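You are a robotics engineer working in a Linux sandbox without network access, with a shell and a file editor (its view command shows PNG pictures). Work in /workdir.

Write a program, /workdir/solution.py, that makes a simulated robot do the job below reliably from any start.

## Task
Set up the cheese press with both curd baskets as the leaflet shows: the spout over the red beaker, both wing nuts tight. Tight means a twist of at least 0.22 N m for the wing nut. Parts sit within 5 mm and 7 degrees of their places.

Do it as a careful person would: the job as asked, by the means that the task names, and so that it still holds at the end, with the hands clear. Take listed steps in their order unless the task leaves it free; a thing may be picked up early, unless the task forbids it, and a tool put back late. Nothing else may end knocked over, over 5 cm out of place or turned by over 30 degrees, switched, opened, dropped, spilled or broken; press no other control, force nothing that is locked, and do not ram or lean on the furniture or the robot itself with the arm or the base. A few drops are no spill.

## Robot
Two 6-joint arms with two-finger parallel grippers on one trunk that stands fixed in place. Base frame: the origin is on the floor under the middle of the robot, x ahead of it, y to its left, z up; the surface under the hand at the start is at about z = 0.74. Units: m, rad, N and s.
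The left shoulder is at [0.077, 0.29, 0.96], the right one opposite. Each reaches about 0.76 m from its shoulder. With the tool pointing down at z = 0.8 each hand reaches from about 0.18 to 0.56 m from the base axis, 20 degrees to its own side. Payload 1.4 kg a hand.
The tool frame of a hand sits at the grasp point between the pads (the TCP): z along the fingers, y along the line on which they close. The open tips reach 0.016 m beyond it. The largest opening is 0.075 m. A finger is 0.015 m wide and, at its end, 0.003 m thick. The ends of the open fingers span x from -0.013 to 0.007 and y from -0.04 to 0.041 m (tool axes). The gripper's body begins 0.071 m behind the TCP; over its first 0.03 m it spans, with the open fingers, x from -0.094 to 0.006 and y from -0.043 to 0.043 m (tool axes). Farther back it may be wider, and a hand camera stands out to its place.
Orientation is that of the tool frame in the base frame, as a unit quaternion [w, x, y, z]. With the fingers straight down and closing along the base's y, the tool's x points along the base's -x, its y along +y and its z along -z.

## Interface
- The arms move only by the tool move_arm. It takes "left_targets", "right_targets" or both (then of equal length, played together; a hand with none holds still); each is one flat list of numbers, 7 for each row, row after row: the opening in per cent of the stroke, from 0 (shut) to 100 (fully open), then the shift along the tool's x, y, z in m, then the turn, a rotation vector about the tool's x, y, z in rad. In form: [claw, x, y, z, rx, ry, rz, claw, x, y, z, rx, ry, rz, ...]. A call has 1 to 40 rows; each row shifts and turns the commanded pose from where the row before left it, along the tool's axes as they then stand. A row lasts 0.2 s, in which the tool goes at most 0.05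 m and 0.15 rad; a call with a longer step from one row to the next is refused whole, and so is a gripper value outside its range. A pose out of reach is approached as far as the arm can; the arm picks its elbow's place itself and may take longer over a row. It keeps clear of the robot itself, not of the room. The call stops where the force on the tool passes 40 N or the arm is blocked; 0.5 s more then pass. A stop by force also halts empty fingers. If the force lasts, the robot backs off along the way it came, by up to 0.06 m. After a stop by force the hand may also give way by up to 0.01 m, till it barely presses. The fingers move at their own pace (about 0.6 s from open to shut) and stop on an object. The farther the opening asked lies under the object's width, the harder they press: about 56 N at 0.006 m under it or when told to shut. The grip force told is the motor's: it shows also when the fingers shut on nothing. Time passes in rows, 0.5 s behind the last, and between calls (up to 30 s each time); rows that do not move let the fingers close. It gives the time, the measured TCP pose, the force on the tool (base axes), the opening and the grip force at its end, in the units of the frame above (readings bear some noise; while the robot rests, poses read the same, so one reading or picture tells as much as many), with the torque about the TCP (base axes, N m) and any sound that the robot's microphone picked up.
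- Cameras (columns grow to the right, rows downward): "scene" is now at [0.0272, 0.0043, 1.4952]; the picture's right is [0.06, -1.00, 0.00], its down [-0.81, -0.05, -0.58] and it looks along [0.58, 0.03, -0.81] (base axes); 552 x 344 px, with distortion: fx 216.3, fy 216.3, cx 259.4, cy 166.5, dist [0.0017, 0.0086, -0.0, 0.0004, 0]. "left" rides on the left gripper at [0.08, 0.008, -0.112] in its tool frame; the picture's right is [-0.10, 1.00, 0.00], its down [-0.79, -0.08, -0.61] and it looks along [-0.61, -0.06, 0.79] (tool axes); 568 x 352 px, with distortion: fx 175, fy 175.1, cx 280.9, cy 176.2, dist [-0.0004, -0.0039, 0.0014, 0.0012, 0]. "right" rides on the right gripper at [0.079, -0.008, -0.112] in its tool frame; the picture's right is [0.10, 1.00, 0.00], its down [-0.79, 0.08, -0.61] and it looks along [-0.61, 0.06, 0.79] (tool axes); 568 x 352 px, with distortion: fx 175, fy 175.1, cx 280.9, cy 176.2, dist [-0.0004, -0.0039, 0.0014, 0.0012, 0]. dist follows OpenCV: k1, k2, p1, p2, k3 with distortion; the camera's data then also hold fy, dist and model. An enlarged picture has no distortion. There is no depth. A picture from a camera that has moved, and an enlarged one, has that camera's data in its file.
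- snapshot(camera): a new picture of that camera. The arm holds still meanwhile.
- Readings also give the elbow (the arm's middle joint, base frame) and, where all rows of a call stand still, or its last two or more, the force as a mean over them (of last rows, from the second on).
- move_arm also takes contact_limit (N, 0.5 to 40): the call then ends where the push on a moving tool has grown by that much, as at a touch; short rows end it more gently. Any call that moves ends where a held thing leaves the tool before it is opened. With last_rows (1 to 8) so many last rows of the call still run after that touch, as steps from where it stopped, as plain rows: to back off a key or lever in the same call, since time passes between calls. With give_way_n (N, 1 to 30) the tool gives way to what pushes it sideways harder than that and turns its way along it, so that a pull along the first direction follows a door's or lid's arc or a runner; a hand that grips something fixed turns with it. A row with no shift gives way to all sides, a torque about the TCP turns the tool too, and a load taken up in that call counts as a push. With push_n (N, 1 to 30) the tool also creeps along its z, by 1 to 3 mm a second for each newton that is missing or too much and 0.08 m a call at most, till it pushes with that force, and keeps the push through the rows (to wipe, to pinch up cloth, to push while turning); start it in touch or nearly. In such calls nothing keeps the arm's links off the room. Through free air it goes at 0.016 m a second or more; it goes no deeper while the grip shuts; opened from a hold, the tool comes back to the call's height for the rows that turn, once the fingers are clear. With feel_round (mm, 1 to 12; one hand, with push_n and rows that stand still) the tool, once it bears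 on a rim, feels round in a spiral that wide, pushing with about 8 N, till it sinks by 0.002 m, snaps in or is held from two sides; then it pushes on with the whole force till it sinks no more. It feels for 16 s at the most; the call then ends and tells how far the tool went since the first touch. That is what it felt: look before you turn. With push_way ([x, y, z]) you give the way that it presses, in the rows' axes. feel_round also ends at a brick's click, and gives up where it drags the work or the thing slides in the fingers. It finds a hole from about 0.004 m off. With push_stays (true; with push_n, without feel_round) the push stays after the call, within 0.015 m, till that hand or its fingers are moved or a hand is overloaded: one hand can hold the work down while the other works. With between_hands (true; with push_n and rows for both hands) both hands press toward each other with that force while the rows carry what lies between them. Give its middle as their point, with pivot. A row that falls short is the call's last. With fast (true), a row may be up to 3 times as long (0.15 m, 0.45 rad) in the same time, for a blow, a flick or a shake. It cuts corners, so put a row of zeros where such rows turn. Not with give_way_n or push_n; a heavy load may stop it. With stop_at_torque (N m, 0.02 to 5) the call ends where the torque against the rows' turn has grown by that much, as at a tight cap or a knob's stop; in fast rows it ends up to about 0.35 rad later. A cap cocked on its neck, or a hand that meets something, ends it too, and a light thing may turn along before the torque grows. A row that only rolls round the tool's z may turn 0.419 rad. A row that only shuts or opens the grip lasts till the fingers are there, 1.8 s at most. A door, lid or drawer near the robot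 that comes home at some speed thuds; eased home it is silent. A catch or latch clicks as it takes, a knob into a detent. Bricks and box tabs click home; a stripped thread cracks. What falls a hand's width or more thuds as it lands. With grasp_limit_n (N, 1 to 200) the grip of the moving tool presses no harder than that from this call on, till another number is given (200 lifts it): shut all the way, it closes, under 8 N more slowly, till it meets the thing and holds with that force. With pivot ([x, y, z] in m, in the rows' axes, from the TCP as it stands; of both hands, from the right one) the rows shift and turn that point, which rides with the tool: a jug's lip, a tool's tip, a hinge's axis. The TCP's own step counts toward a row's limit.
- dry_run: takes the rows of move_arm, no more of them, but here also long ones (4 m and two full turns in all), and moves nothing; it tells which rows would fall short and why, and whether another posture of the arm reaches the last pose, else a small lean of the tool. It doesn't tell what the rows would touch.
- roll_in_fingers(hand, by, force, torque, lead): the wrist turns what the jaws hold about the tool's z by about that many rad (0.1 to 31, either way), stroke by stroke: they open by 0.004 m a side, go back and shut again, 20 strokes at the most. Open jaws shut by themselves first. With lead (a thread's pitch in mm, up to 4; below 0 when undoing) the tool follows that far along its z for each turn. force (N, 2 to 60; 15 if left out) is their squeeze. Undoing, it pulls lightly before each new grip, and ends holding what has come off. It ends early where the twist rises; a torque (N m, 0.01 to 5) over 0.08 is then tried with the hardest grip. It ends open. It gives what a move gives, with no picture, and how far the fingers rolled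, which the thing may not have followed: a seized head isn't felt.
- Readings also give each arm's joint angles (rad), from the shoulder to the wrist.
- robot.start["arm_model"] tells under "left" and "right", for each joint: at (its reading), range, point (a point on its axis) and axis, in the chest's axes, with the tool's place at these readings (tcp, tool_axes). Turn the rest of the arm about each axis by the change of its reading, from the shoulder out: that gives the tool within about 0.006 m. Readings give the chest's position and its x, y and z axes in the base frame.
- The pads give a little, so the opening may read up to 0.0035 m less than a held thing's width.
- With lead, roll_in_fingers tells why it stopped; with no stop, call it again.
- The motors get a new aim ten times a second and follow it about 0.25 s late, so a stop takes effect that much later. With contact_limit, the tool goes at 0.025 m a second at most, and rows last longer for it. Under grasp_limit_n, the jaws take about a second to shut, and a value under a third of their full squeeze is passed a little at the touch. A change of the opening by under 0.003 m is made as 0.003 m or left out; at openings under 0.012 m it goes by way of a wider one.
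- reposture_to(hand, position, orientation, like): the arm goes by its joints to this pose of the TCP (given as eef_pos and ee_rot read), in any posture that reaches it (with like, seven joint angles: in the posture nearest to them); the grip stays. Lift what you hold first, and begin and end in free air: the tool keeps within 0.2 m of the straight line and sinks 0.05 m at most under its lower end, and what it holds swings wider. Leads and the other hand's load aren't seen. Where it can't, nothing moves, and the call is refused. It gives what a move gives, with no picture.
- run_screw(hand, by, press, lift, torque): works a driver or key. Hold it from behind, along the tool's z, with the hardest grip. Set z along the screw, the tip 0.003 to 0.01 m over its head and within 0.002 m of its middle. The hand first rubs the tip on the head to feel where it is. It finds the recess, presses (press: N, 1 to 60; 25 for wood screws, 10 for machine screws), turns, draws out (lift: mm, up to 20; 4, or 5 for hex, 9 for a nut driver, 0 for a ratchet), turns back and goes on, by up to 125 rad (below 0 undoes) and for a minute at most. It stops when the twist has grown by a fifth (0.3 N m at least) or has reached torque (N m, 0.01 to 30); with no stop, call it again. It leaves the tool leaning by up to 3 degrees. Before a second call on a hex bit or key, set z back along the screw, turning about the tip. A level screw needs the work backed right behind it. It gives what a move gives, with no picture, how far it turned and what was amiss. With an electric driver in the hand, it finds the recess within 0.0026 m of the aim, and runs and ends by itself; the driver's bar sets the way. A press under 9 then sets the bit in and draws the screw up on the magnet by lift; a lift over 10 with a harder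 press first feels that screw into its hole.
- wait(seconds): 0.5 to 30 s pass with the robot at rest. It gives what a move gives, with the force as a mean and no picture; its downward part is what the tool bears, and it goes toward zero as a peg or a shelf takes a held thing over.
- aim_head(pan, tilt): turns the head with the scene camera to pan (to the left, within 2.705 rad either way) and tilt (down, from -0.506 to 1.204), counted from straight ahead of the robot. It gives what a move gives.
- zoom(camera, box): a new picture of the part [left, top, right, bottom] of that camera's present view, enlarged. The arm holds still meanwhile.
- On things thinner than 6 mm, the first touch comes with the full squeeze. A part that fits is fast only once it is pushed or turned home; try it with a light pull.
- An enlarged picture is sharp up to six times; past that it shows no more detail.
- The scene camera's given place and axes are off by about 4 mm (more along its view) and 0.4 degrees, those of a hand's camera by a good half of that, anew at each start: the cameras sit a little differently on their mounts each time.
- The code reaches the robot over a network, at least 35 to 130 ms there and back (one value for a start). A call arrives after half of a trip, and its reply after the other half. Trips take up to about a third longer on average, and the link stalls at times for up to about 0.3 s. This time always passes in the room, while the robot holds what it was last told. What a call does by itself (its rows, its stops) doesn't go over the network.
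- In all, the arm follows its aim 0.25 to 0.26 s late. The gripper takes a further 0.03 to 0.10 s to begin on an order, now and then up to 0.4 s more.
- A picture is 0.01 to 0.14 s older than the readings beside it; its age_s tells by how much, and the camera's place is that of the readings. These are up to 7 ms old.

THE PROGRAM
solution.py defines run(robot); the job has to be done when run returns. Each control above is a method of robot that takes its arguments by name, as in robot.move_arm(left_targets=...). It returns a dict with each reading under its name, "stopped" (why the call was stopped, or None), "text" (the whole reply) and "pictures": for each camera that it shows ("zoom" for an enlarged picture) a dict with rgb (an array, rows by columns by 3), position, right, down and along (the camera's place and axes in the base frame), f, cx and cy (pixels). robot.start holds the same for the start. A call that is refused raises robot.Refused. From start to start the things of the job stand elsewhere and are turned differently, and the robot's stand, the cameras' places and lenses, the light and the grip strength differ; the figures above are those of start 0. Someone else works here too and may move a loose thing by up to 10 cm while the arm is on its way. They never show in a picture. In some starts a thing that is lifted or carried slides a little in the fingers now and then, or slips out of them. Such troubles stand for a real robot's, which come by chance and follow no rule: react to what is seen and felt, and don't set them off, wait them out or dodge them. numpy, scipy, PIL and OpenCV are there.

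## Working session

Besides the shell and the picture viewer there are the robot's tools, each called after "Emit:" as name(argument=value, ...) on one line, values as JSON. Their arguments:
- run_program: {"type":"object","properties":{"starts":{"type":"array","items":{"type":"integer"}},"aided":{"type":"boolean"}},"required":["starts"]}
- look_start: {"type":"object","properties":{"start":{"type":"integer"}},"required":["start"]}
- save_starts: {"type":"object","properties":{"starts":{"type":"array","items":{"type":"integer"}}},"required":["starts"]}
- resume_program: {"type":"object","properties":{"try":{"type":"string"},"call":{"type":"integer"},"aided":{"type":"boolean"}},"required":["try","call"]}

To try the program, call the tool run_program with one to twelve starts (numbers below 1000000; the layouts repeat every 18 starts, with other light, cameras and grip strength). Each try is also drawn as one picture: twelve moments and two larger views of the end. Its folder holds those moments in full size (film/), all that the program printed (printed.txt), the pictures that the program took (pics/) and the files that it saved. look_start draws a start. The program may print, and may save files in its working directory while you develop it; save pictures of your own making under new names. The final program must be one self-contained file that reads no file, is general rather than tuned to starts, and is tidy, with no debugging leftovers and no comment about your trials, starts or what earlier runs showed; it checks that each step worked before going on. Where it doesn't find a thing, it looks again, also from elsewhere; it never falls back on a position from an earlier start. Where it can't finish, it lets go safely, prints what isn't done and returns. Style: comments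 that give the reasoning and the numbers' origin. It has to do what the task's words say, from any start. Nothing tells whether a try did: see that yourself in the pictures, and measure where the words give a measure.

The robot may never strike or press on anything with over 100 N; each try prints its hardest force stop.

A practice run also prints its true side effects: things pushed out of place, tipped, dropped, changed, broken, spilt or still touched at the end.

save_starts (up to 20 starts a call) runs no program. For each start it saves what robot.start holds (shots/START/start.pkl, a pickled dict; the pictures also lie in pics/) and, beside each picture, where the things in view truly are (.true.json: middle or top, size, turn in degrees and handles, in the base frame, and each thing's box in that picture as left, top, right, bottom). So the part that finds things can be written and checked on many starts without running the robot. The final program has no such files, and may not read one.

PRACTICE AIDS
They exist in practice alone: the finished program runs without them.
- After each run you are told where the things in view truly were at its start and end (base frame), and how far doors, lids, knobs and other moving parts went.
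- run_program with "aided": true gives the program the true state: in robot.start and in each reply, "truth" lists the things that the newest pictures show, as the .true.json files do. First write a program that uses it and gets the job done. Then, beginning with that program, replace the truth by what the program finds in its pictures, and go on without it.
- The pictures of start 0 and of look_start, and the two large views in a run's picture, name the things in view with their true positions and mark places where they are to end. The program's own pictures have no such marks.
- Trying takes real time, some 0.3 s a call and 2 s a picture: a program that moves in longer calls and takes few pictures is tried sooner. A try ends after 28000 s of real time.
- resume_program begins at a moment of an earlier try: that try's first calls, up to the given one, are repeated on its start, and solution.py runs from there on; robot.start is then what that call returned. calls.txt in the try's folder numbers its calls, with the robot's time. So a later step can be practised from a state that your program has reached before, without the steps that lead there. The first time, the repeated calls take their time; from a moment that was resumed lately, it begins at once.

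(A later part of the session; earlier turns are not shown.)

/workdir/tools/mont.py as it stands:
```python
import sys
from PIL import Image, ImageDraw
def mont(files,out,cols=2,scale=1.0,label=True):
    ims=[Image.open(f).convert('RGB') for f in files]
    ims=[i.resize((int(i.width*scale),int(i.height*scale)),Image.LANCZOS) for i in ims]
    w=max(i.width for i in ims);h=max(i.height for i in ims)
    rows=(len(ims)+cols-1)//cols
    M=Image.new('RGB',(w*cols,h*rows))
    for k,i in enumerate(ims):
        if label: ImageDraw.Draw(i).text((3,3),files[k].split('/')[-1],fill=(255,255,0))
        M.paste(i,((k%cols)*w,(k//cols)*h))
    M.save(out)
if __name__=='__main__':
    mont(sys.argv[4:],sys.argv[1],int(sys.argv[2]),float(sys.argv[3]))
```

View /workdir/view/a.png

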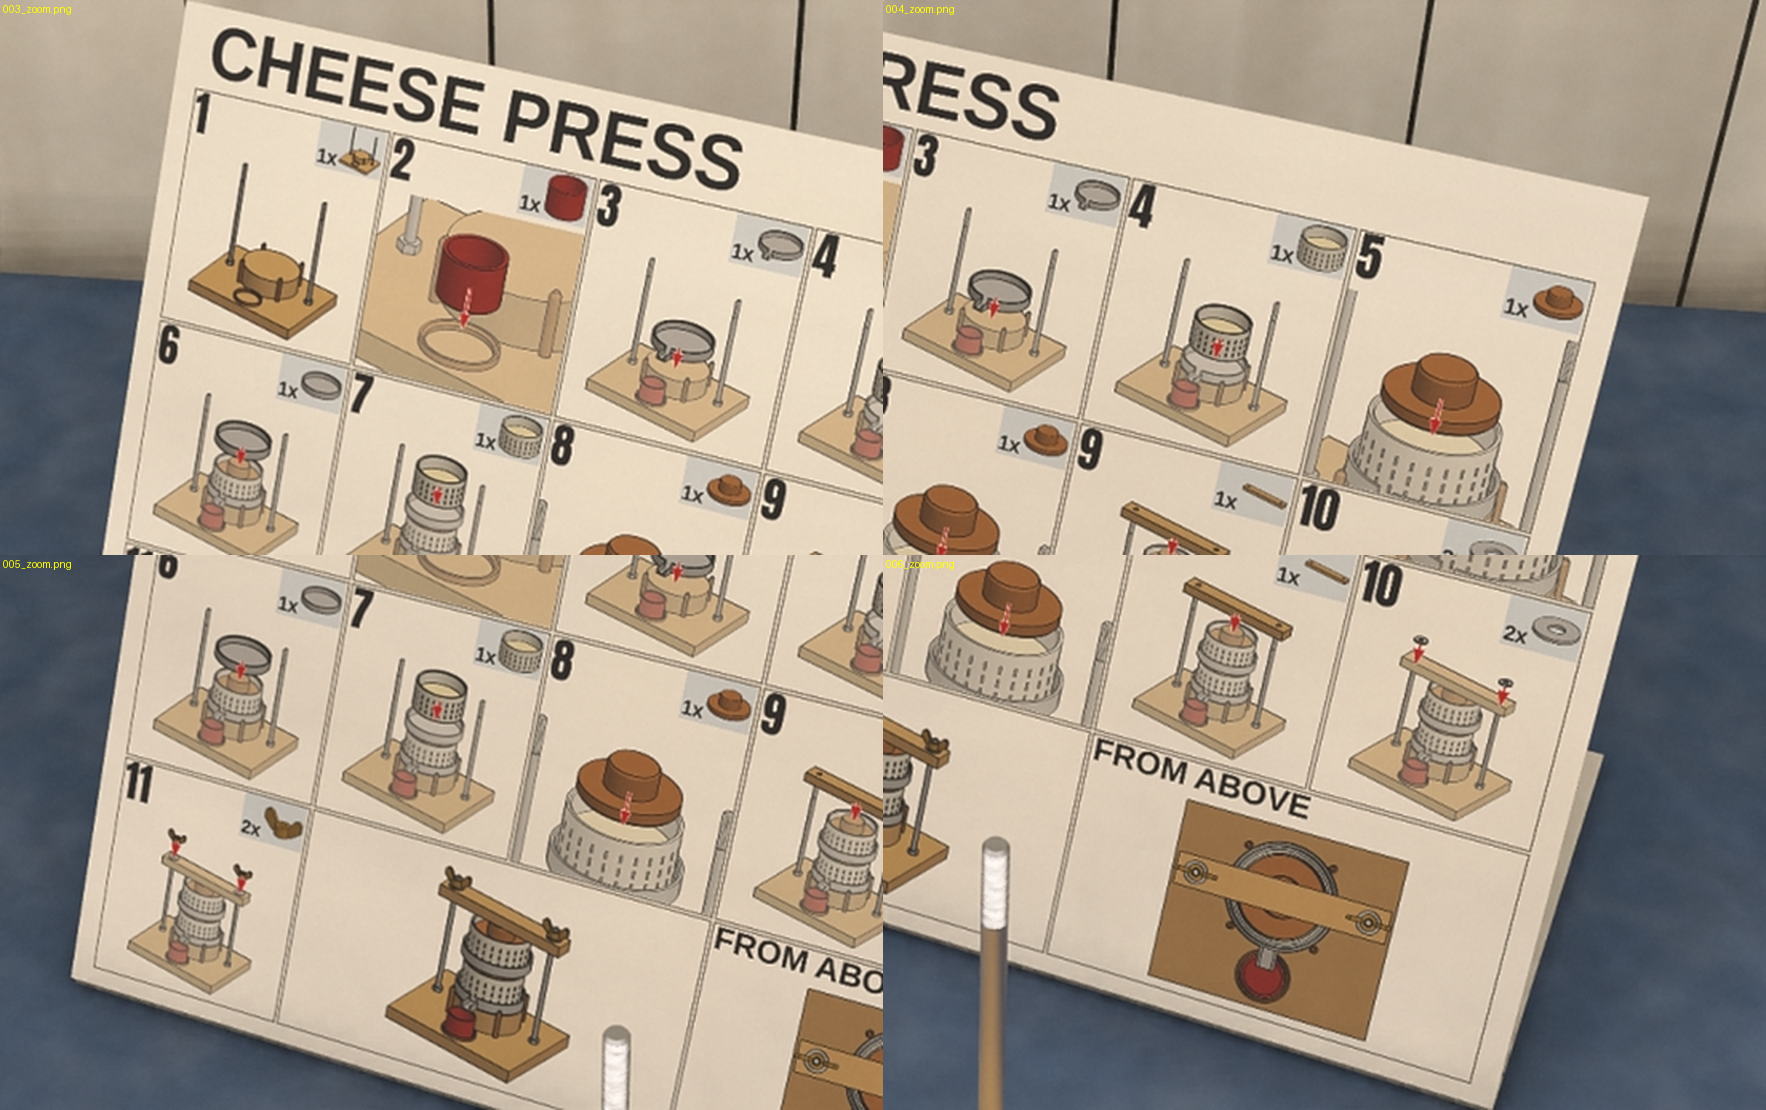

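View /workdir/view/b.png

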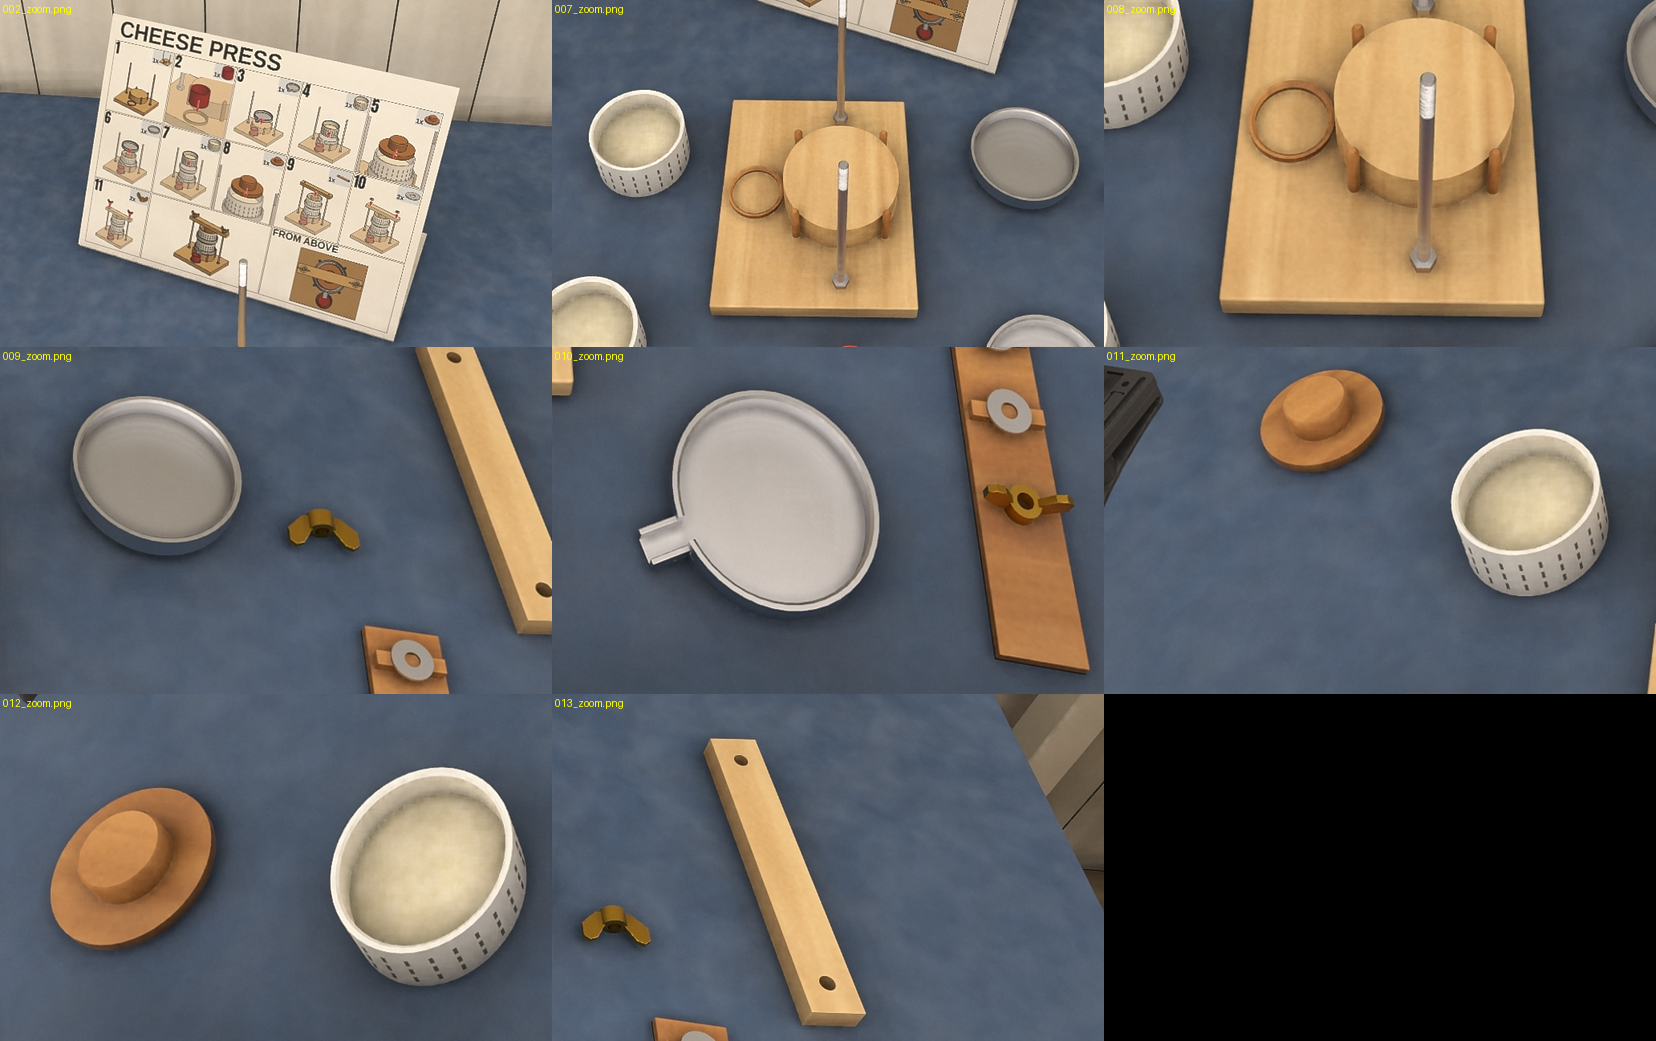

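```bash
cd /workdir; python3 tools/mont.py view/a.png 4 0.8 $(for s in $(seq 0 17); do echo shots/$s/pics/000_scene.png; done); python3 - <<'E'
import pickle
for s in range(18):
    d=pickle.load(open(f'/workdir/shots/{s}/start.pkl','rb'))
    p=d['pictures']
    print(s,d['left_eef_pos'],d['right_eef_pos'],d['head pan, tilt'],d['chest position'],p['scene']['rgb'].shape,p['scene']['f'],p['scene']['cx'],p['scene']['cy'],p['left']['rgb'].shape,p['left']['f'],p['right']['f'],p['left']['cx'],p['left']['cy'],p['left'].get('dist'))
E
```

```text
0 [0.3023, 0.1404, 0.9997] [0.2561, -0.0917, 1.0073] [0.059, 0.951] [-0.0001, 0.0, 0.96] (344, 552, 3) 216.3 259.4 166.5 (352, 568, 3) 175.0 175.0 280.9 176.2 [-0.0004 -0.0039  0.0014  0.0012  0.    ]
1 [0.2818, 0.4332, 0.9711] [0.2366, -0.4893, 0.9733] [0.367, 1.201] [-0.0001, 0.0003, 0.9599] (344, 552, 3) 212.9 259.4 166.5 (352, 568, 3) 175.0 175.0 280.9 176.2 [-0.0004 -0.0039  0.0014  0.0012  0.    ]
2 [0.2352, 0.4905, 0.9787] [0.2672, -0.0576, 0.9726] [0.305, 1.112] [0.0001, -0.0, 0.9601] (344, 552, 3) 248.8 259.4 166.5 (352, 568, 3) 175.0 175.0 280.9 176.2 [-0.0004 -0.0039  0.0014  0.0012  0.    ]
3 [0.3313, 0.2142, 0.9728] [0.2778, -0.4397, 1.0031] [0.316, 1.089] [-0.0001, -0.0, 0.96] (344, 552, 3) 253.6 259.4 166.5 (352, 568, 3) 175.0 175.0 280.9 176.2 [-0.0004 -0.0039  0.0014  0.0012  0.    ]
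4 [0.2767, 0.1868, 1.0148] [0.3066, -0.1308, 0.9991] [0.103, 1.038] [-0.0, -0.0, 0.96] (344, 552, 3) 227.9 259.4 166.5 (352, 568, 3) 175.0 175.0 280.9 176.2 [-0.0004 -0.0039  0.0014  0.0012  0.    ]
5 [0.2698, 0.449, 0.9713] [0.252, -0.4761, 0.9716] [0.265, 0.981] [-0.0, 0.0, 0.96] (344, 552, 3) 223.5 259.4 166.5 (352, 568, 3) 175.0 175.0 280.9 176.2 [-0.0004 -0.0039  0.0014  0.0012  0.    ]
6 [0.2574, 0.0952, 1.0129] [0.2552, -0.0937, 1.0003] [0.084, 1.005] [0.0001, -0.0001, 0.9599] (344, 552, 3) 240.7 259.4 166.5 (352, 568, 3) 175.0 175.0 280.9 176.2 [-0.0004 -0.0039  0.0014  0.0012  0.    ]
7 [0.2817, 0.4353, 0.9693] [0.2823, -0.179, 1.0017] [0.23, 0.995] [-0.0002, 0.0001, 0.9598] (344, 552, 3) 267.6 259.4 166.5 (352, 568, 3) 175.0 175.0 280.9 176.2 [-0.0004 -0.0039  0.0014  0.0012  0.    ]
8 [0.2904, 0.1636, 1.0271] [0.2709, -0.0354, 0.9713] [0.11, 0.998] [-0.0001, -0.0001, 0.96] (344, 552, 3) 216.8 259.4 166.5 (352, 568, 3) 175.0 175.0 280.9 176.2 [-0.0004 -0.0039  0.0014  0.0012  0.    ]
9 [0.2635, 0.0748, 0.9979] [0.3064, -0.3, 0.9972] [0.052, 1.1] [0.0001, 0.0001, 0.9599] (344, 552, 3) 259.4 259.4 166.5 (352, 568, 3) 175.0 175.0 280.9 176.2 [-0.0004 -0.0039  0.0014  0.0012  0.    ]
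10 [0.2992, 0.1477, 0.9724] [0.3157, -0.1107, 0.9721] [-0.031, 1.131] [0.0, 0.0001, 0.9602] (344, 552, 3) 243.8 259.4 166.5 (352, 568, 3) 175.0 175.0 280.9 176.2 [-0.0004 -0.0039  0.0014  0.0012  0.    ]
11 [0.2889, 0.1631, 1.0191] [0.2663, -0.0594, 1.0066] [0.127, 0.984] [-0.0001, -0.0001, 0.96] (344, 552, 3) 234.3 259.4 166.5 (352, 568, 3) 175.0 175.0 280.9 176.2 [-0.0004 -0.0039  0.0014  0.0012  0.    ]
12 [0.2669, 0.4532, 1.008] [0.3045, -0.1361, 0.9728] [0.152, 1.012] [0.0, -0.0, 0.9599] (344, 552, 3) 296.7 259.4 166.5 (352, 568, 3) 175.0 175.0 280.9 176.2 [-0.0004 -0.0039  0.0014  0.0012  0.    ]
13 [0.3055, 0.1356, 0.973] [0.251, -0.4773, 0.9713] [-0.145, 0.983] [0.0001, 0.0001, 0.9601] (344, 552, 3) 212.9 259.4 166.5 (352, 568, 3) 175.0 175.0 280.9 176.2 [-0.0004 -0.0039  0.0014  0.0012  0.    ]
14 [0.3005, 0.3114, 0.9712] [0.2689, -0.0332, 0.9713] [0.316, 1.101] [0.0001, -0.0002, 0.9601] (344, 552, 3) 267.6 259.4 166.5 (352, 568, 3) 175.0 175.0 280.9 176.2 [-0.0004 -0.0039  0.0014  0.0012  0.    ]
15 [0.225, 0.4993, 0.9663] [0.2882, -0.4189, 0.9696] [0.227, 1.119] [0.0, 0.0001, 0.9602] (344, 552, 3) 277.9 259.4 166.5 (352, 568, 3) 175.0 175.0 280.9 176.2 [-0.0004 -0.0039  0.0014  0.0012  0.    ]
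16 [0.3164, 0.1047, 0.9739] [0.2319, -0.495, 0.9717] [0.166, 0.906] [0.0, 0.0001, 0.9602] (344, 552, 3) 218.6 259.4 166.5 (352, 568, 3) 175.0 175.0 280.9 176.2 [-0.0004 -0.0039  0.0014  0.0012  0.    ]
17 [0.3612, 0.213, 0.9717] [0.2578, -0.0886, 1.0276] [0.199, 1.121] [0.0001, 0.0001, 0.96] (344, 552, 3) 280.2 259.4 166.5 (352, 568, 3) 175.0 175.0 280.9 176.2 [-0.0004 -0.0039  0.0014  0.0012  0.    ]
```

View /workdir/view/a.png

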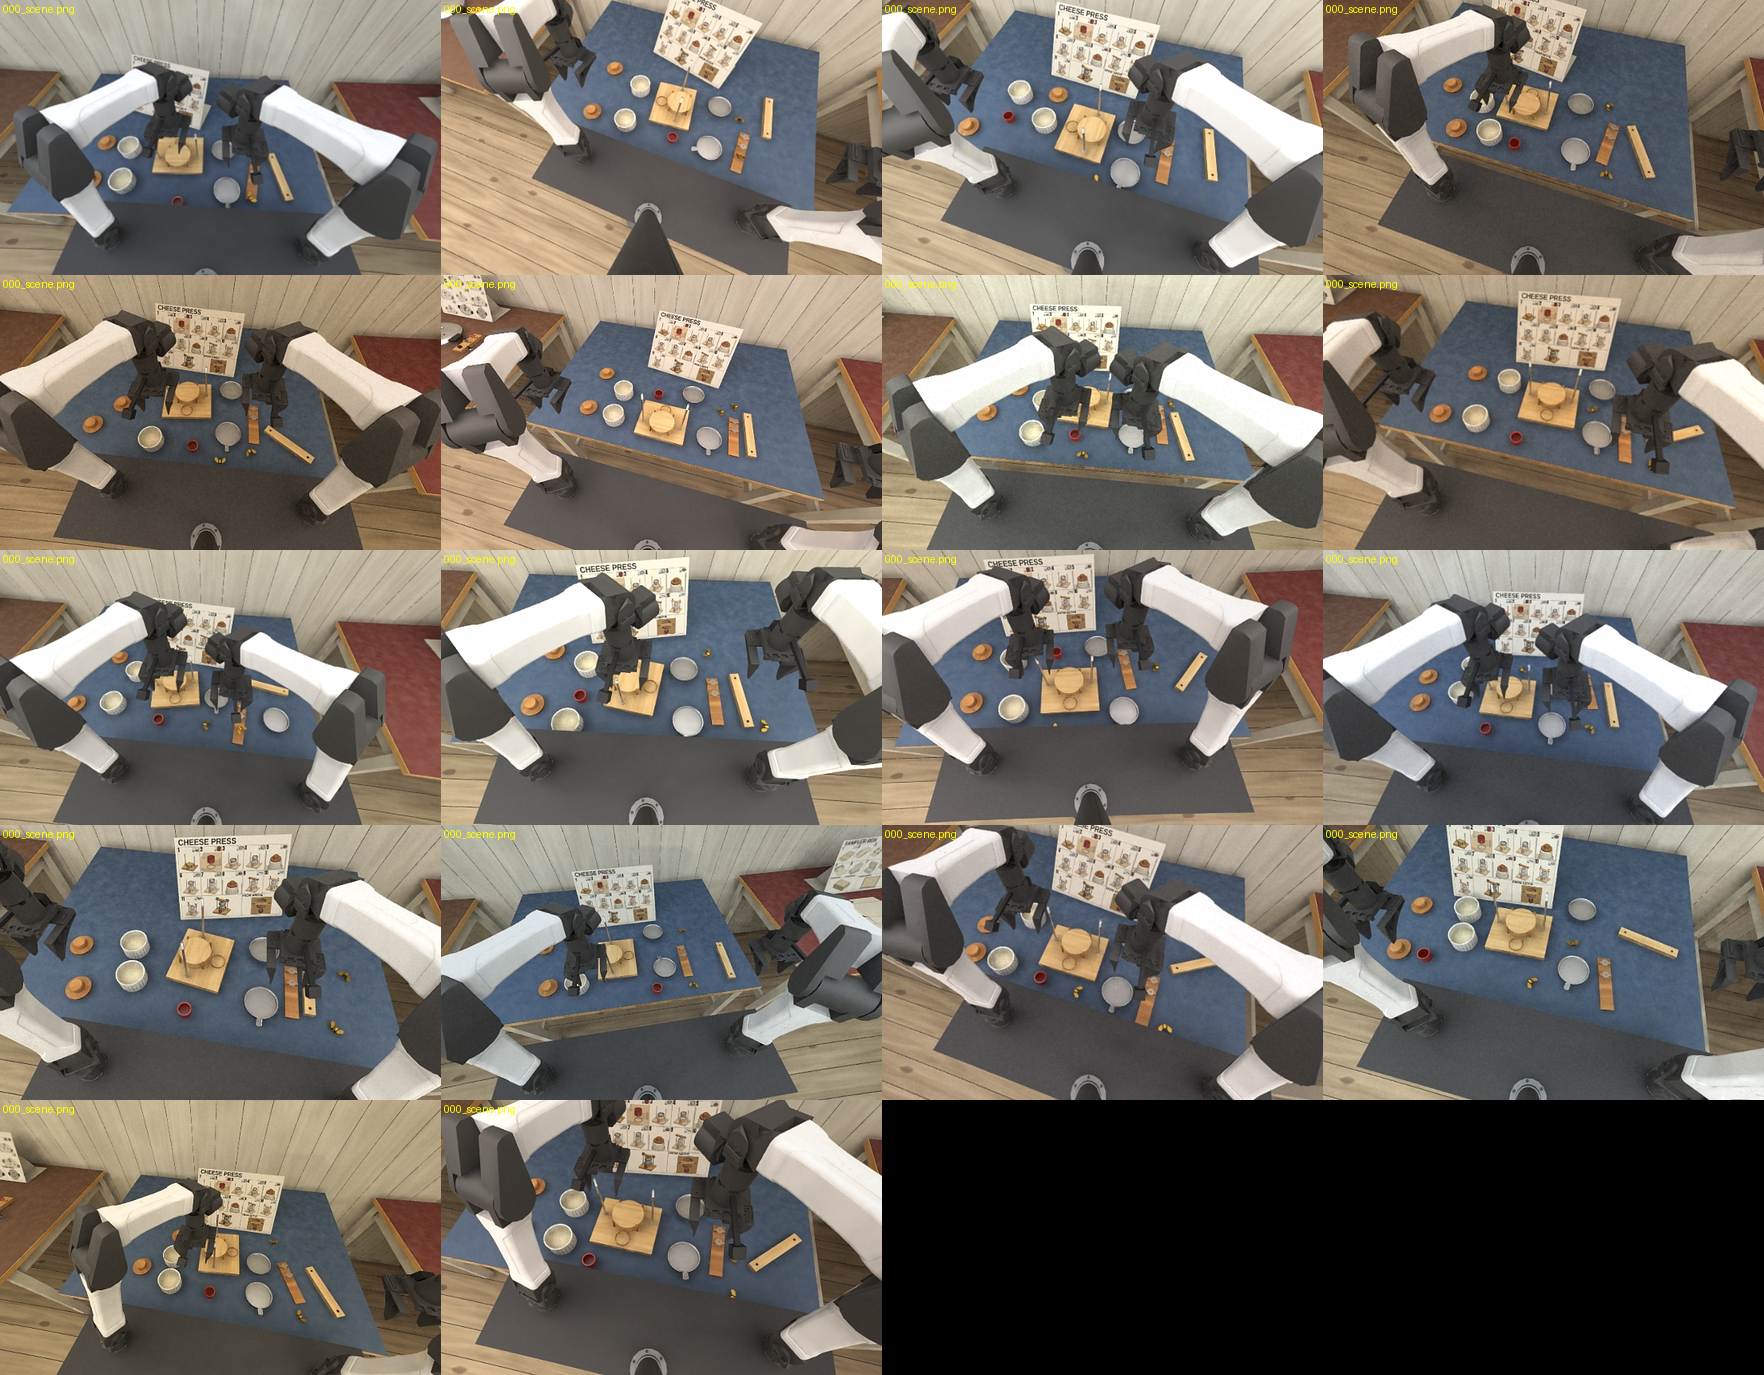

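```bash
cd /workdir; cat > solution.py <<'E'
import numpy as np, time, os, sys
def run(robot):
    print(os.getcwd(), os.listdir('.'), os.path.exists('/workdir/tools/mont.py'), sys.version, os.cpu_count())
    import cv2, scipy
    print(cv2.__version__, scipy.__version__, np.__version__)
    def mv(rows,**k):
        t=time.time()
        r=robot.move_arm(right_targets=[float(x) for row in rows for x in row],**k)
        print(rows[0],len(rows),'%.2f'%(time.time()-t),r['clock'],r['right_eef_pos'],r['right_ee_rot'],r['right_force'],r['right_moment'],r['right_joint angles'],list(r['pictures'].keys()))
        return r
    print(robot.start['right_eef_pos'])
    r=mv([[100,0,0,0,0,0,0]])
    print(r['text']); print(r.keys())
    mv([[100,-0.03,0.03,0,0,0,0]]*5)
    mv([[100,0,0,0,0,0,0]])
    mv([[100,0,0,0.02,0,0,0]]*4)
    mv([[100,0,0,0,0,0,0]]*3)
    for i in range(8): mv([[100,0.001,0,0,0,0,0]])
    for i in range(12): mv([[100,-0.001,0,0,0,0,0]])
    for i in range(8): mv([[100,0,0.001,0,0,0,0]])
    for i in range(12): mv([[100,0,-0.001,0,0,0,0]])
    for i in range(8): mv([[100,0,0,0.001,0,0,0]])
    for i in range(12): mv([[100,0,0,-0.001,0,0,0]])
    t=time.time(); r=robot.snapshot(camera='right'); print(time.time()-t)
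    t=time.time(); r=robot.zoom(camera='right',box=[200,100,380,212]); print(time.time()-t)
E
```

```text
(no output)
```

Emit:
run_program(starts=[1])

```text
start 1: the program ran to its end; ended at 56 s after 67 calls; force stops 0; side effects: none; picture: runs/005_start1/film.png
truly, at the start (base frame, m): press base middle [0.451, 0.06, 0.851], turned -175.0 degrees; whey beaker middle [0.286, 0.012, 0.756], turned -163.0 degrees; spouted tray middle [0.298, -0.145, 0.749], turned -156.0 degrees; drip plate middle [0.519, -0.15, 0.752], turned -104.0 degrees; curd basket middle [0.287, 0.241, 0.766], turned 110.0 degrees; wooden follower middle [0.28, 0.418, 0.756], turned -92.0 degrees; curd basket middle [0.487, 0.249, 0.766], turned 9.0 degrees; wooden follower middle [0.559, 0.427, 0.756], turned -32.0 degrees; press bar middle [0.548, -0.377, 0.749], turned -176.0 degrees; steel washer middle [0.36, -0.291, 0.757], turned -93.0 degrees; steel washer middle [0.407, -0.293, 0.757], turned -93.0 degrees; wing nut middle [0.492, -0.257, 0.748], turned -90.0 degrees; wing nut middle [0.312, -0.288, 0.759], turned -93.0 degrees; parts board middle [0.335, -0.289, 0.748], turned -93.0 degrees
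truly, at the end (base frame, m): press base middle [0.451, 0.06, 0.851], turned -175.0 degrees; whey beaker middle [0.286, 0.012, 0.756], turned -163.0 degrees; spouted tray middle [0.298, -0.145, 0.749], turned -156.0 degrees; drip plate middle [0.519, -0.15, 0.752], turned -104.0 degrees; curd basket middle [0.287, 0.241, 0.766], turned 110.0 degrees; wooden follower middle [0.28, 0.418, 0.756], turned -92.0 degrees; curd basket middle [0.487, 0.249, 0.766], turned 9.0 degrees; wooden follower middle [0.559, 0.427, 0.756], turned -32.0 degrees; press bar middle [0.548, -0.377, 0.749], turned -176.0 degrees; steel washer middle [0.36, -0.291, 0.757], turned -93.0 degrees; steel washer middle [0.407, -0.293, 0.757], turned -93.0 degrees; wing nut middle [0.492, -0.257, 0.748], turned -90.0 degrees; wing nut middle [0.312, -0.288, 0.759], turned -93.0 degrees; parts board middle [0.335, -0.289, 0.748], turned -93.0 degrees
] [-0.115, 0.447, 0.0, 1.642, 1.044, 1.576, -0.112] []
[100, 0, 0, 0.001, 0, 0, 0] 1 0.71 45.7 [0.3918, -0.3432, 0.8869] [0.004, 0.001, 1.0, -0.003] [-4.8, 0.7, 1.4] [0.08, 0.03, 0.03] [-0.112, 0.447, 0.0, 1.649, 1.038, 1.576, -0.112] []
[100, 0, 0, -0.001, 0, 0, 0] 1 0.37 46.5 [0.3916, -0.3437, 0.8866] [0.003, 0.001, 1.0, -0.002] [-1.5, 0.7, 0.9] [0.03, 0.01, -0.04] [-0.113, 0.449, 0.0, 1.649, 1.038, 1.576, -0.112] []
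[100, 0, 0, -0.001, 0, 0, 0] 1 0.38 47.3 [0.391, -0.3438, 0.8866] [0.003, 0.001, 1.0, -0.002] [3.4, -0.6, 0.0] [0.05, 0.01, 0.02] [-0.113, 0.447, 0.0, 1.649, 1.038, 1.576, -0.112] []
[100, 0, 0, -0.001, 0, 0, 0] 1 0.38 48.1 [0.3906, -0.3437, 0.8866] [0.002, 0.001, 1.0, -0.002] [-1.1, -0.4, -1.0] [0.04, 0.0, -0.02] [-0.113, 0.449, 0.0, 1.649, 1.04, 1.576, -0.112] []
[100, 0, 0, -0.001, 0, 0, 0] 1 0.43 49.0 [0.3907, -0.3437, 0.8865] [0.002, 0.001, 1.0, -0.002] [-0.8, -0.2, 0.4] [0.07, 0.0, -0.04] [-0.113, 0.449, 0.0, 1.649, 1.04, 1.576, -0.112] []
[100, 0, 0, -0.001, 0, 0, 0] 1 0.41 49.9 [0.3908, -0.3441, 0.8879] [0.001, 0.002, 1.0, -0.003] [-4.4, 0.9, -2.3] [0.07, -0.06, -0.02] [-0.115, 0.449, 0.0, 1.644, 1.047, 1.576, -0.112] []
[100, 0, 0, -0.001, 0, 0, 0] 1 0.64 50.7 [0.3912, -0.3444, 0.8883] [0.002, 0.002, 1.0, -0.003] [-1.9, 0.5, 0.4] [0.07, -0.02, 0.0] [-0.115, 0.449, 0.0, 1.641, 1.049, 1.576, -0.112] []
[100, 0, 0, -0.001, 0, 0, 0] 1 0.40 51.5 [0.3906, -0.3443, 0.889] [0.001, 0.002, 1.0, -0.003] [4.1, 0.5, 0.3] [0.05, -0.02, -0.04] [-0.115, 0.447, 0.0, 1.641, 1.052, 1.576, -0.112] []
[100, 0, 0, -0.001, 0, 0, 0] 1 0.40 52.3 [0.3897, -0.3433, 0.8889] [-0.002, 0.001, 1.0, -0.003] [-6.7, 0.7, -1.3] [0.08, -0.08, 0.03] [-0.113, 0.449, 0.0, 1.639, 1.058, 1.576, -0.112] []
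[100, 0, 0, -0.001, 0, 0, 0] 1 0.40 53.1 [0.3896, -0.3433, 0.8899] [-0.002, 0.001, 1.0, -0.003] [-0.2, 0.3, -1.6] [0.05, -0.05, -0.01] [-0.113, 0.447, 0.0, 1.637, 1.061, 1.576, -0.112] []
[100, 0, 0, -0.001, 0, 0, 0] 1 0.37 53.9 [0.3896, -0.3436, 0.8902] [-0.002, 0.001, 1.0, -0.003] [-1.2, 0.2, -0.6] [0.02, -0.01, -0.03] [-0.113, 0.447, 0.0, 1.635, 1.063, 1.576, -0.112] []
[100, 0, 0, -0.001, 0, 0, 0] 1 0.39 54.7 [0.39, -0.3434, 0.8917] [-0.003, 0.001, 1.0, -0.003] [-1.2, 0.6, -1.6] [0.04, -0.06, 0.01] [-0.113, 0.447, 0.0, 1.628, 1.07, 1.576, -0.112] []
[100, 0, 0, -0.001, 0, 0, 0] 1 0.37 55.5 [0.3892, -0.343, 0.8926] [-0.003, 0.001, 1.0, -0.003] [-0.1, 0.3, -1.4] [0.03, 0.0, 0.02] [-0.113, 0.445, 0.0, 1.628, 1.073, 1.576, -0.112] []
0.7876496315002441
0.45313429832458496
```

```bash
cd /workdir; head -c 9500 runs/005_start1/printed.txt | cut -c1-200
```

```text
/workdir/runs/005_start1 ['.link', 'solution.py', 'printed.txt', 'pics'] True 3.13.15 (main, Aug  5 2026, 12:25:43) [GCC 15.3.0] 2
4.12.0 1.16.1 2.3.5
[0.2366, -0.4893, 0.9733]
[100, 0, 0, 0, 0, 0, 0] 1 0.58 1.3 [0.2365, -0.4894, 0.9733] [0.0, 0.001, 1.0, -0.006] [0.4, -1.0, 0.0] [0.03, 0.02, 0.02] [-0.705, 0.063, 0.0, 1.787, 1.283, 1.58, -0.703] []
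clock: 1.3
left_eef_pos: [0.282, 0.4331, 0.9711]
left_ee_rot: [-0.006, 0.001, 1.0, 0.004]
left_force: [0.5, 0.5, -0.1]
left_mean force: [0.05, -0.08, -0.04]
left_moment: [-0.02, 0.03, 0.01]
left_width: 0.075
left_grasp_force: 0.0
left_joint angles: [-0.457, 0.103, 0.0, 1.756, 1.29, 1.585, -0.457]
left_elbow: [0.1018, 0.321, 1.2229]
right_eef_pos: [0.2365, -0.4894, 0.9733]
right_ee_rot: [0.0, 0.001, 1.0, -0.006]
right_force: [0.4, -1.0, 0.0]
right_mean force: [-0.58, -0.14, -0.09]
right_moment: [0.03, 0.02, 0.02]
right_width: 0.075
right_grasp_force: 0.1
right_joint angles: [-0.705, 0.063, 0.0, 1.787, 1.283, 1.58, -0.703]
right_elbow: [0.0879, -0.324, 1.2231]
right joints allow a turn about the tool's z of: [2.967, -1.396]
chest position: [-0.0001, 0.0003, 0.9599]
chest axes: [[1.0, 0.0, 0.0], [0.0, 1.0, 0.0], [0.0, 0.0, 1.0]]
head pan, tilt: [0.367, 1.201]
dict_keys(['stopped', 'text', 'clock', 'left_eef_pos', 'left_ee_rot', 'left_force', 'left_mean force', 'left_moment', 'left_width', 'left_grasp_force', 'left_joint angles', 'left_elbow', 'right_eef_po
[100, -0.03, 0.03, 0, 0, 0, 0] 5 0.81 3.0 [0.3863, -0.3369, 0.9716] [0.002, 0.0, 1.0, -0.003] [-7.9, -0.1, -3.6] [0.04, -0.07, 0.12] [-0.096, 0.384, 0.0, 1.396, 1.356, 1.576, -0.098] []
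[100, 0, 0, 0, 0, 0, 0] 1 0.34 3.8 [0.3871, -0.3366, 0.9717] [0.004, -0.001, 1.0, -0.003] [-2.8, 0.4, -1.3] [0.08, -0.05, 0.05] [-0.096, 0.384, 0.0, 1.396, 1.354, 1.574, -0.098] []
[100, 0, 0, 0.02, 0, 0, 0] 4 0.63 5.2 [0.3882, -0.3392, 0.8928] [0.004, 0.002, 1.0, -0.003] [-2.6, 1.1, 0.5] [0.04, 0.07, -0.07] [-0.103, 0.426, 0.0, 1.653, 1.054, 1.574, -0.099] []
[100, 0, 0, 0, 0, 0, 0] 3 0.72 6.4 [0.388, -0.3391, 0.893] [0.004, 0.002, 1.0, -0.003] [-0.1, -0.7, 1.4] [0.04, -0.01, -0.05] [-0.103, 0.426, 0.0, 1.655, 1.056, 1.574, -0.099] []
[100, 0.001, 0, 0, 0, 0, 0] 1 0.36 7.2 [0.388, -0.3392, 0.8929] [0.004, 0.002, 1.0, -0.003] [0.0, 0.6, 0.6] [0.04, -0.01, -0.05] [-0.103, 0.426, 0.0, 1.655, 1.056, 1.574, -0.099] []
[100, 0.001, 0, 0, 0, 0, 0] 1 0.37 8.0 [0.3857, -0.3393, 0.8913] [0.0, 0.002, 1.0, -0.002] [3.3, 0.6, 0.8] [0.05, 0.04, -0.05] [-0.105, 0.426, 0.0, 1.663, 1.052, 1.574, -0.101] []
[100, 0.001, 0, 0, 0, 0, 0] 1 0.37 8.8 [0.3836, -0.3392, 0.8898] [-0.002, 0.002, 1.0, -0.002] [2.6, 0.2, 0.4] [0.04, 0.02, -0.01] [-0.105, 0.424, 0.0, 1.67, 1.051, 1.574, -0.101] []
[100, 0.001, 0, 0, 0, 0, 0] 1 0.39 9.7 [0.3833, -0.3393, 0.8895] [-0.002, 0.002, 1.0, -0.002] [3.3, 0.8, 0.6] [0.07, 0.01, -0.01] [-0.105, 0.424, 0.0, 1.672, 1.051, 1.574, -0.101] []
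[100, 0.001, 0, 0, 0, 0, 0] 1 0.39 10.5 [0.3817, -0.3392, 0.8905] [-0.002, 0.002, 1.0, -0.002] [1.6, -0.1, -0.3] [0.07, 0.02, -0.02] [-0.105, 0.417, 0.0, 1.679, 1.051, 1.574, -0.101] []
[100, 0.001, 0, 0, 0, 0, 0] 1 0.59 11.3 [0.3812, -0.3395, 0.8903] [-0.002, 0.002, 1.0, -0.002] [5.3, 0.0, -1.1] [0.03, -0.07, -0.06] [-0.106, 0.415, 0.0, 1.681, 1.049, 1.574, -0.101] []
[100, 0.001, 0, 0, 0, 0, 0] 1 0.44 12.2 [0.3793, -0.338, 0.8896] [-0.003, 0.001, 1.0, -0.002] [-2.6, -0.5, -0.8] [0.03, -0.01, 0.0] [-0.103, 0.41, 0.0, 1.693, 1.045, 1.574, -0.101] []
[100, 0.001, 0, 0, 0, 0, 0] 1 0.39 13.0 [0.3793, -0.3388, 0.89] [-0.003, 0.002, 1.0, -0.002] [2.5, 0.8, -0.8] [0.02, 0.0, -0.03] [-0.105, 0.407, 0.0, 1.695, 1.044, 1.574, -0.101] []
[100, -0.001, 0, 0, 0, 0, 0] 1 0.39 13.8 [0.3792, -0.3387, 0.89] [-0.003, 0.002, 1.0, -0.002] [0.4, -0.1, 0.9] [0.02, -0.01, -0.03] [-0.105, 0.408, 0.0, 1.695, 1.045, 1.574, -0.101] []
[100, -0.001, 0, 0, 0, 0, 0] 1 0.41 14.7 [0.3799, -0.339, 0.8904] [-0.002, 0.002, 1.0, -0.002] [-1.4, 0.1, -1.0] [0.05, -0.03, -0.03] [-0.105, 0.408, 0.0, 1.691, 1.045, 1.576, -0.101] []
[100, -0.001, 0, 0, 0, 0, 0] 1 0.40 15.5 [0.3812, -0.3384, 0.8913] [0.0, 0.001, 1.0, -0.003] [-5.1, 0.1, -1.5] [0.08, -0.12, 0.06] [-0.103, 0.408, 0.0, 1.686, 1.045, 1.576, -0.101] []
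[100, -0.001, 0, 0, 0, 0, 0] 1 0.40 16.3 [0.3825, -0.3388, 0.8926] [0.002, 0.001, 1.0, -0.003] [-3.3, -0.3, -1.3] [0.06, 0.0, -0.03] [-0.105, 0.41, 0.0, 1.679, 1.049, 1.576, -0.101] []
[100, -0.001, 0, 0, 0, 0, 0] 1 0.65 17.1 [0.3842, -0.3395, 0.8918] [0.002, 0.002, 1.0, -0.003] [-3.4, 0.0, 1.0] [0.08, -0.02, -0.03] [-0.105, 0.415, 0.0, 1.672, 1.049, 1.576, -0.101] []
[100, -0.001, 0, 0, 0, 0, 0] 1 0.42 17.9 [0.3842, -0.3395, 0.8919] [0.003, 0.002, 1.0, -0.003] [-1.7, 0.3, 0.3] [0.09, -0.04, -0.03] [-0.105, 0.415, 0.0, 1.672, 1.049, 1.576, -0.101] []
[100, -0.001, 0, 0, 0, 0, 0] 1 0.42 18.7 [0.3846, -0.3396, 0.8916] [0.002, 0.002, 1.0, -0.003] [-2.4, 0.0, -0.4] [0.06, -0.04, 0.0] [-0.105, 0.417, 0.0, 1.67, 1.049, 1.576, -0.101] []
[100, -0.001, 0, 0, 0, 0, 0] 1 0.45 19.5 [0.3865, -0.3386, 0.8919] [0.003, 0.0, 1.0, -0.003] [-7.7, 0.5, -0.8] [0.07, 0.03, 0.04] [-0.101, 0.424, 0.0, 1.662, 1.051, 1.576, -0.101] []
[100, -0.001, 0, 0, 0, 0, 0] 1 0.42 20.3 [0.3862, -0.3391, 0.892] [0.002, 0.001, 1.0, -0.003] [-2.0, 0.0, 0.7] [0.05, 0.0, 0.0] [-0.103, 0.422, 0.0, 1.662, 1.052, 1.576, -0.101] []
[100, -0.001, 0, 0, 0, 0, 0] 1 0.44 21.2 [0.3875, -0.3393, 0.8916] [0.002, 0.001, 1.0, -0.003] [-2.4, -0.1, -0.2] [0.02, -0.03, 0.0] [-0.103, 0.428, 0.0, 1.656, 1.052, 1.576, -0.101] []
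[100, -0.001, 0, 0, 0, 0, 0] 1 0.42 22.0 [0.389, -0.3393, 0.8925] [0.003, 0.001, 1.0, -0.003] [-2.9, 0.6, -0.1] [0.05, -0.03, 0.01] [-0.103, 0.433, 0.0, 1.646, 1.058, 1.576, -0.101] []
[100, -0.001, 0, 0, 0, 0, 0] 1 0.71 22.8 [0.3909, -0.3395, 0.8918] [0.003, 0.001, 1.0, -0.003] [-2.2, -0.5, 0.0] [0.06, -0.02, 0.0] [-0.103, 0.44, 0.0, 1.639, 1.059, 1.576, -0.101] []
[100, 0, 0.001, 0, 0, 0, 0] 1 0.40 23.6 [0.3911, -0.339, 0.8918] [0.003, 0.001, 1.0, -0.003] [-1.5, 0.1, 0.4] [0.07, 0.02, 0.01] [-0.101, 0.44, 0.0, 1.639, 1.058, 1.576, -0.099] []
[100, 0, 0.001, 0, 0, 0, 0] 1 0.39 24.4 [0.3907, -0.3384, 0.8923] [0.003, 0.001, 1.0, -0.003] [4.0, -1.3, 0.1] [0.03, -0.05, 0.1] [-0.099, 0.438, 0.0, 1.639, 1.059, 1.576, -0.098] []
[100, 0, 0.001, 0, 0, 0, 0] 1 0.43 25.2 [0.3907, -0.3385, 0.8921] [0.002, 0.001, 1.0, -0.003] [0.0, 0.5, -0.9] [0.04, 0.0, 0.06] [-0.099, 0.44, 0.0, 1.639, 1.059, 1.576, -0.099] []
[100, 0, 0.001, 0, 0, 0, 0] 1 0.46 26.0 [0.3913, -0.3356, 0.8918] [0.002, 0.0, 1.0, -0.003] [-1.9, 0.5, -0.2] [0.07, -0.01, 0.03] [-0.093, 0.44, 0.0, 1.637, 1.059, 1.576, -0.093] []
[100, 0, 0.001, 0, 0, 0, 0] 1 0.42 26.8 [0.3913, -0.3353, 0.8919] [0.002, 0.0, 1.0, -0.003] [-1.0, -0.3, 0.0] [0.02, -0.02, 0.01] [-0.093, 0.44, 0.0, 1.637, 1.059, 1.576, -0.091] []
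[100, 0, 0.001, 0, 0, 0, 0] 1 0.42 27.6 [0.3909, -0.3343, 0.8921] [0.002, 0.0, 1.0, -0.003] [-2.0, -0.7, -0.3] [0.04, -0.05, 0.05] [-0.089, 0.44, 0.0, 1.637, 1.061, 1.576, -0.089] []
[100, 0, 0.001, 0, 0, 0, 0] 1 0.70 28.5 [0.391, -0.3339, 0.892] [0.002, 0.0, 1.0, -0.003] [-0.5, -0.9, 0.6] [0.02, -0.01, 0.03] [-0.089, 0.44, 0.0, 1.637, 1.061, 1.576, -0.089] []
[100, 0, 0.001, 0, 0, 0, 0] 1 0.44 29.3 [0.3914, -0.3324, 0.892] [0.002, 0.0, 1.0, -0.003] [1.4, 0.0, 0.2] [0.05, 0.01, 0.04] [-0.084, 0.44, 0.0, 1.637, 1.059, 1.576, -0.086] []
[100, 0, -0.001, 0, 0, 0, 0] 1 0.45 30.1 [0.3911, -0.3332, 0.8919] [0.001, 0.0, 1.0, -0.003] [-2.7, 1.3, -1.3] [0.01, -0.01, -0.01] [-0.086, 0.44, 0.0, 1.637, 1.061, 1.576, -0.086] []
[100, 0, -0.001, 0, 0, 0, 0] 1 0.43 30.9 [0.391, -0.3338, 0.8919] [0.002, 0.001, 1.0, -0.003] [1.6, 0.3, -0.2] [0.06, 0.02, -0.02] [-0.089, 0.44, 0.0, 1.639, 1.059, 1.576, -0.086] []
[100, 0, -0.001, 0, 0, 0, 0] 1 0.41 31.8 [0.3909, -0.3343, 0.8919] [0.002, 0.001, 1.0, -0.003] [0.4, 0.2, 0.2] [0.04, 0.03, 0.0] [-0.089, 0.44, 0.0, 1.639, 1.059, 1.576, -0.087] []
[100, 0, -0.001, 0, 0, 0, 0] 1 0.44 32.6 [0.3906, -0.3349, 0.8917] [0.001, 0.002, 1.0, -0.003] [-0.9, 0.6, -2.2] [0.07, -0.02, -0.08] [-0.091, 0.44, 0.0, 1.639, 1.059, 1.576, -0.087] []
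[100, 0, -0.001, 0, 0, 0, 0] 1 0.38 33.4 [0.3907, -0.3354, 0.8914] [0.002, 0.002, 1.0, -0.003] [-1.7, 0.5, -0.5] [0.06, -0.01, -0.08] [-0.093, 0.44, 0.0, 1.639, 1.059, 1.576, -0.089] []
[100, 0, -0.001, 0, 0, 0, 0] 1 0.62 34.2 [0.3909, -0.3365, 0.8914] [0.002, 0.002, 1.0, -0.003] [1.1, 1.2, 1.1] [0.05, 0.08, -0.02] [-0.096, 0.44, 0.0, 1.639, 1.058, 1.576, -0.093] []
[100, 0, -0.001, 0, 0, 0, 0] 1 0.41 35.0 [0.3907, -0.3382, 0.8919] [0.002, 0.002, 1.0, -0.003] [-2.6, 0.3, -1.2] [0.07, 0.0, 0.02] [-0.099, 0.44, 0.0, 1.637, 1.059, 1.576, -0.096] []
[100, 0, -0.001, 0, 0, 0, 0] 1 0.41 35.8 [0.3909, -0.3388, 0.892] [0.003, 0.002, 1.0, -0.003] [6.0, 0.6, -0.3] [0.06, 0.06, -0.04] [-0.101, 0.44, 0.0, 1.637, 1.059, 1.576, -0.098] []
[100, 0, -0.001, 0, 0, 0, 0] 1 0.44 36.7 [0.3907, -0.3402, 0.8919] [0.002, 0.003, 1.0, -0.003] [-0.3, 0.2, -0.4] [0.07, -0.04, -0.07] [-0.105, 0.44, 0.0, 1.637, 1.059, 1.576, -0.099] []
[100, 0, -0.001, 0, 0, 0, 0] 1 0.43 37.5 [0.3907, -0.3408, 0.8919] [0.002, 0.003, 1.0, -0.003] [-1.6, 0.2, 0.2] [0.05, -0.03, -0.05] [-0.106, 0.442, 0.0, 1.637, 1.059, 1.576, -0.103] []
[100, 0, -0.001, 0, 0, 0, 0] 1 0.42 38.3 [0.3902, -0.3415, 0.8918] [0.002, 0.003, 1.0, -0.003] [-1.9, 0.5, 0.6] [0.05, -0
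```

```bash
cd /workdir; mkdir -p src dev
cat > dev/kin0.py <<'E'
import numpy as np, pickle, json
from scipy.spatial.transform import Rotation as Rot
d=pickle.load(open('/workdir/shots/1/start.pkl','rb'))
for h in ['left','right']:
    m=d['arm_model'][h]
    q=d[h+'_ee_rot']; print(Rot.from_quat(q[1:]+q[:1]).as_matrix().round(4)); print(np.array(m['tool_axes']))
    # model at zero
    idx=[0,1,3,4,5,6]
    P=np.array(m['point'])[idx];A=np.array(m['axis'])[idx];at=np.array(m['at'])[idx]
    A/=np.linalg.norm(A,axis=1)[:,None]
    def fk(q):
        R=np.eye(3);t=np.zeros(3);out=[]
        for p,a,dq in zip(P,A,q-at):
            out.append(((R@p+t).round(4),(R@a).round(3)))
            r=Rot.from_rotvec(a*dq).as_matrix()
            t=t+R@(p-r@p);R=R@r
        return R@np.array(m['tcp'])+t,R@np.array(m['tool_axes']).T,out
    p,R,o=fk(np.array([0,0,np.pi/2,np.pi/2,np.pi/2,0]))
    print(p.round(4),R.round(3));[print(x) for x in o]
E
python3 dev/kin0.py
```

```text
[[-0.9999  0.     -0.012 ]
 [-0.      1.      0.008 ]
 [ 0.012   0.008  -0.9999]]
[[-9.999e-01  9.000e-04  1.140e-02]
 [ 1.000e-03  1.000e+00  9.000e-03]
 [-1.140e-02  9.000e-03 -9.999e-01]]
[0.281  0.3    0.0837] [[-1.  0.  0.]
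 [ 0.  1.  0.]
 [-0.  0. -1.]]
(array([ 0.06  ,  0.3   , -0.0409]), array([ 0.,  0., -1.]))
(array([0.08, 0.3 , 0.  ]), array([-0.,  1.,  0.]))
(array([0.08 , 0.3  , 0.264]), array([-0.,  1., -0.]))
(array([0.325, 0.3  , 0.324]), array([-0.,  1., -0.]))
(array([0.3645, 0.3   , 0.2501]), array([ 1.,  0., -0.]))
(array([0.325 , 0.3   , 0.2147]), array([-0., -0.,  1.]))
[[-1.      0.002  -0.    ]
 [ 0.002   0.9999 -0.012 ]
 [-0.     -0.012  -0.9999]]
[[-1.000e+00  2.500e-03 -5.000e-04]
 [ 2.500e-03  9.999e-01 -1.260e-02]
 [ 5.000e-04 -1.260e-02 -9.999e-01]]
[ 0.281  -0.3     0.0836] [[-1.  0. -0.]
 [ 0.  1. -0.]
 [ 0. -0. -1.]]
(array([ 0.06  , -0.3   , -0.0409]), array([0., 0., 1.]))
(array([ 0.0799, -0.3   ,  0.    ]), array([-0.,  1.,  0.]))
(array([ 0.08  , -0.2999,  0.264 ]), array([-0.,  1.,  0.]))
(array([ 0.325, -0.3  ,  0.324]), array([-0.,  1.,  0.]))
(array([ 0.3645, -0.2999,  0.25  ]), array([-1., -0.,  0.]))
(array([ 0.325 , -0.3   ,  0.2147]), array([-0., -0., -1.]))
```

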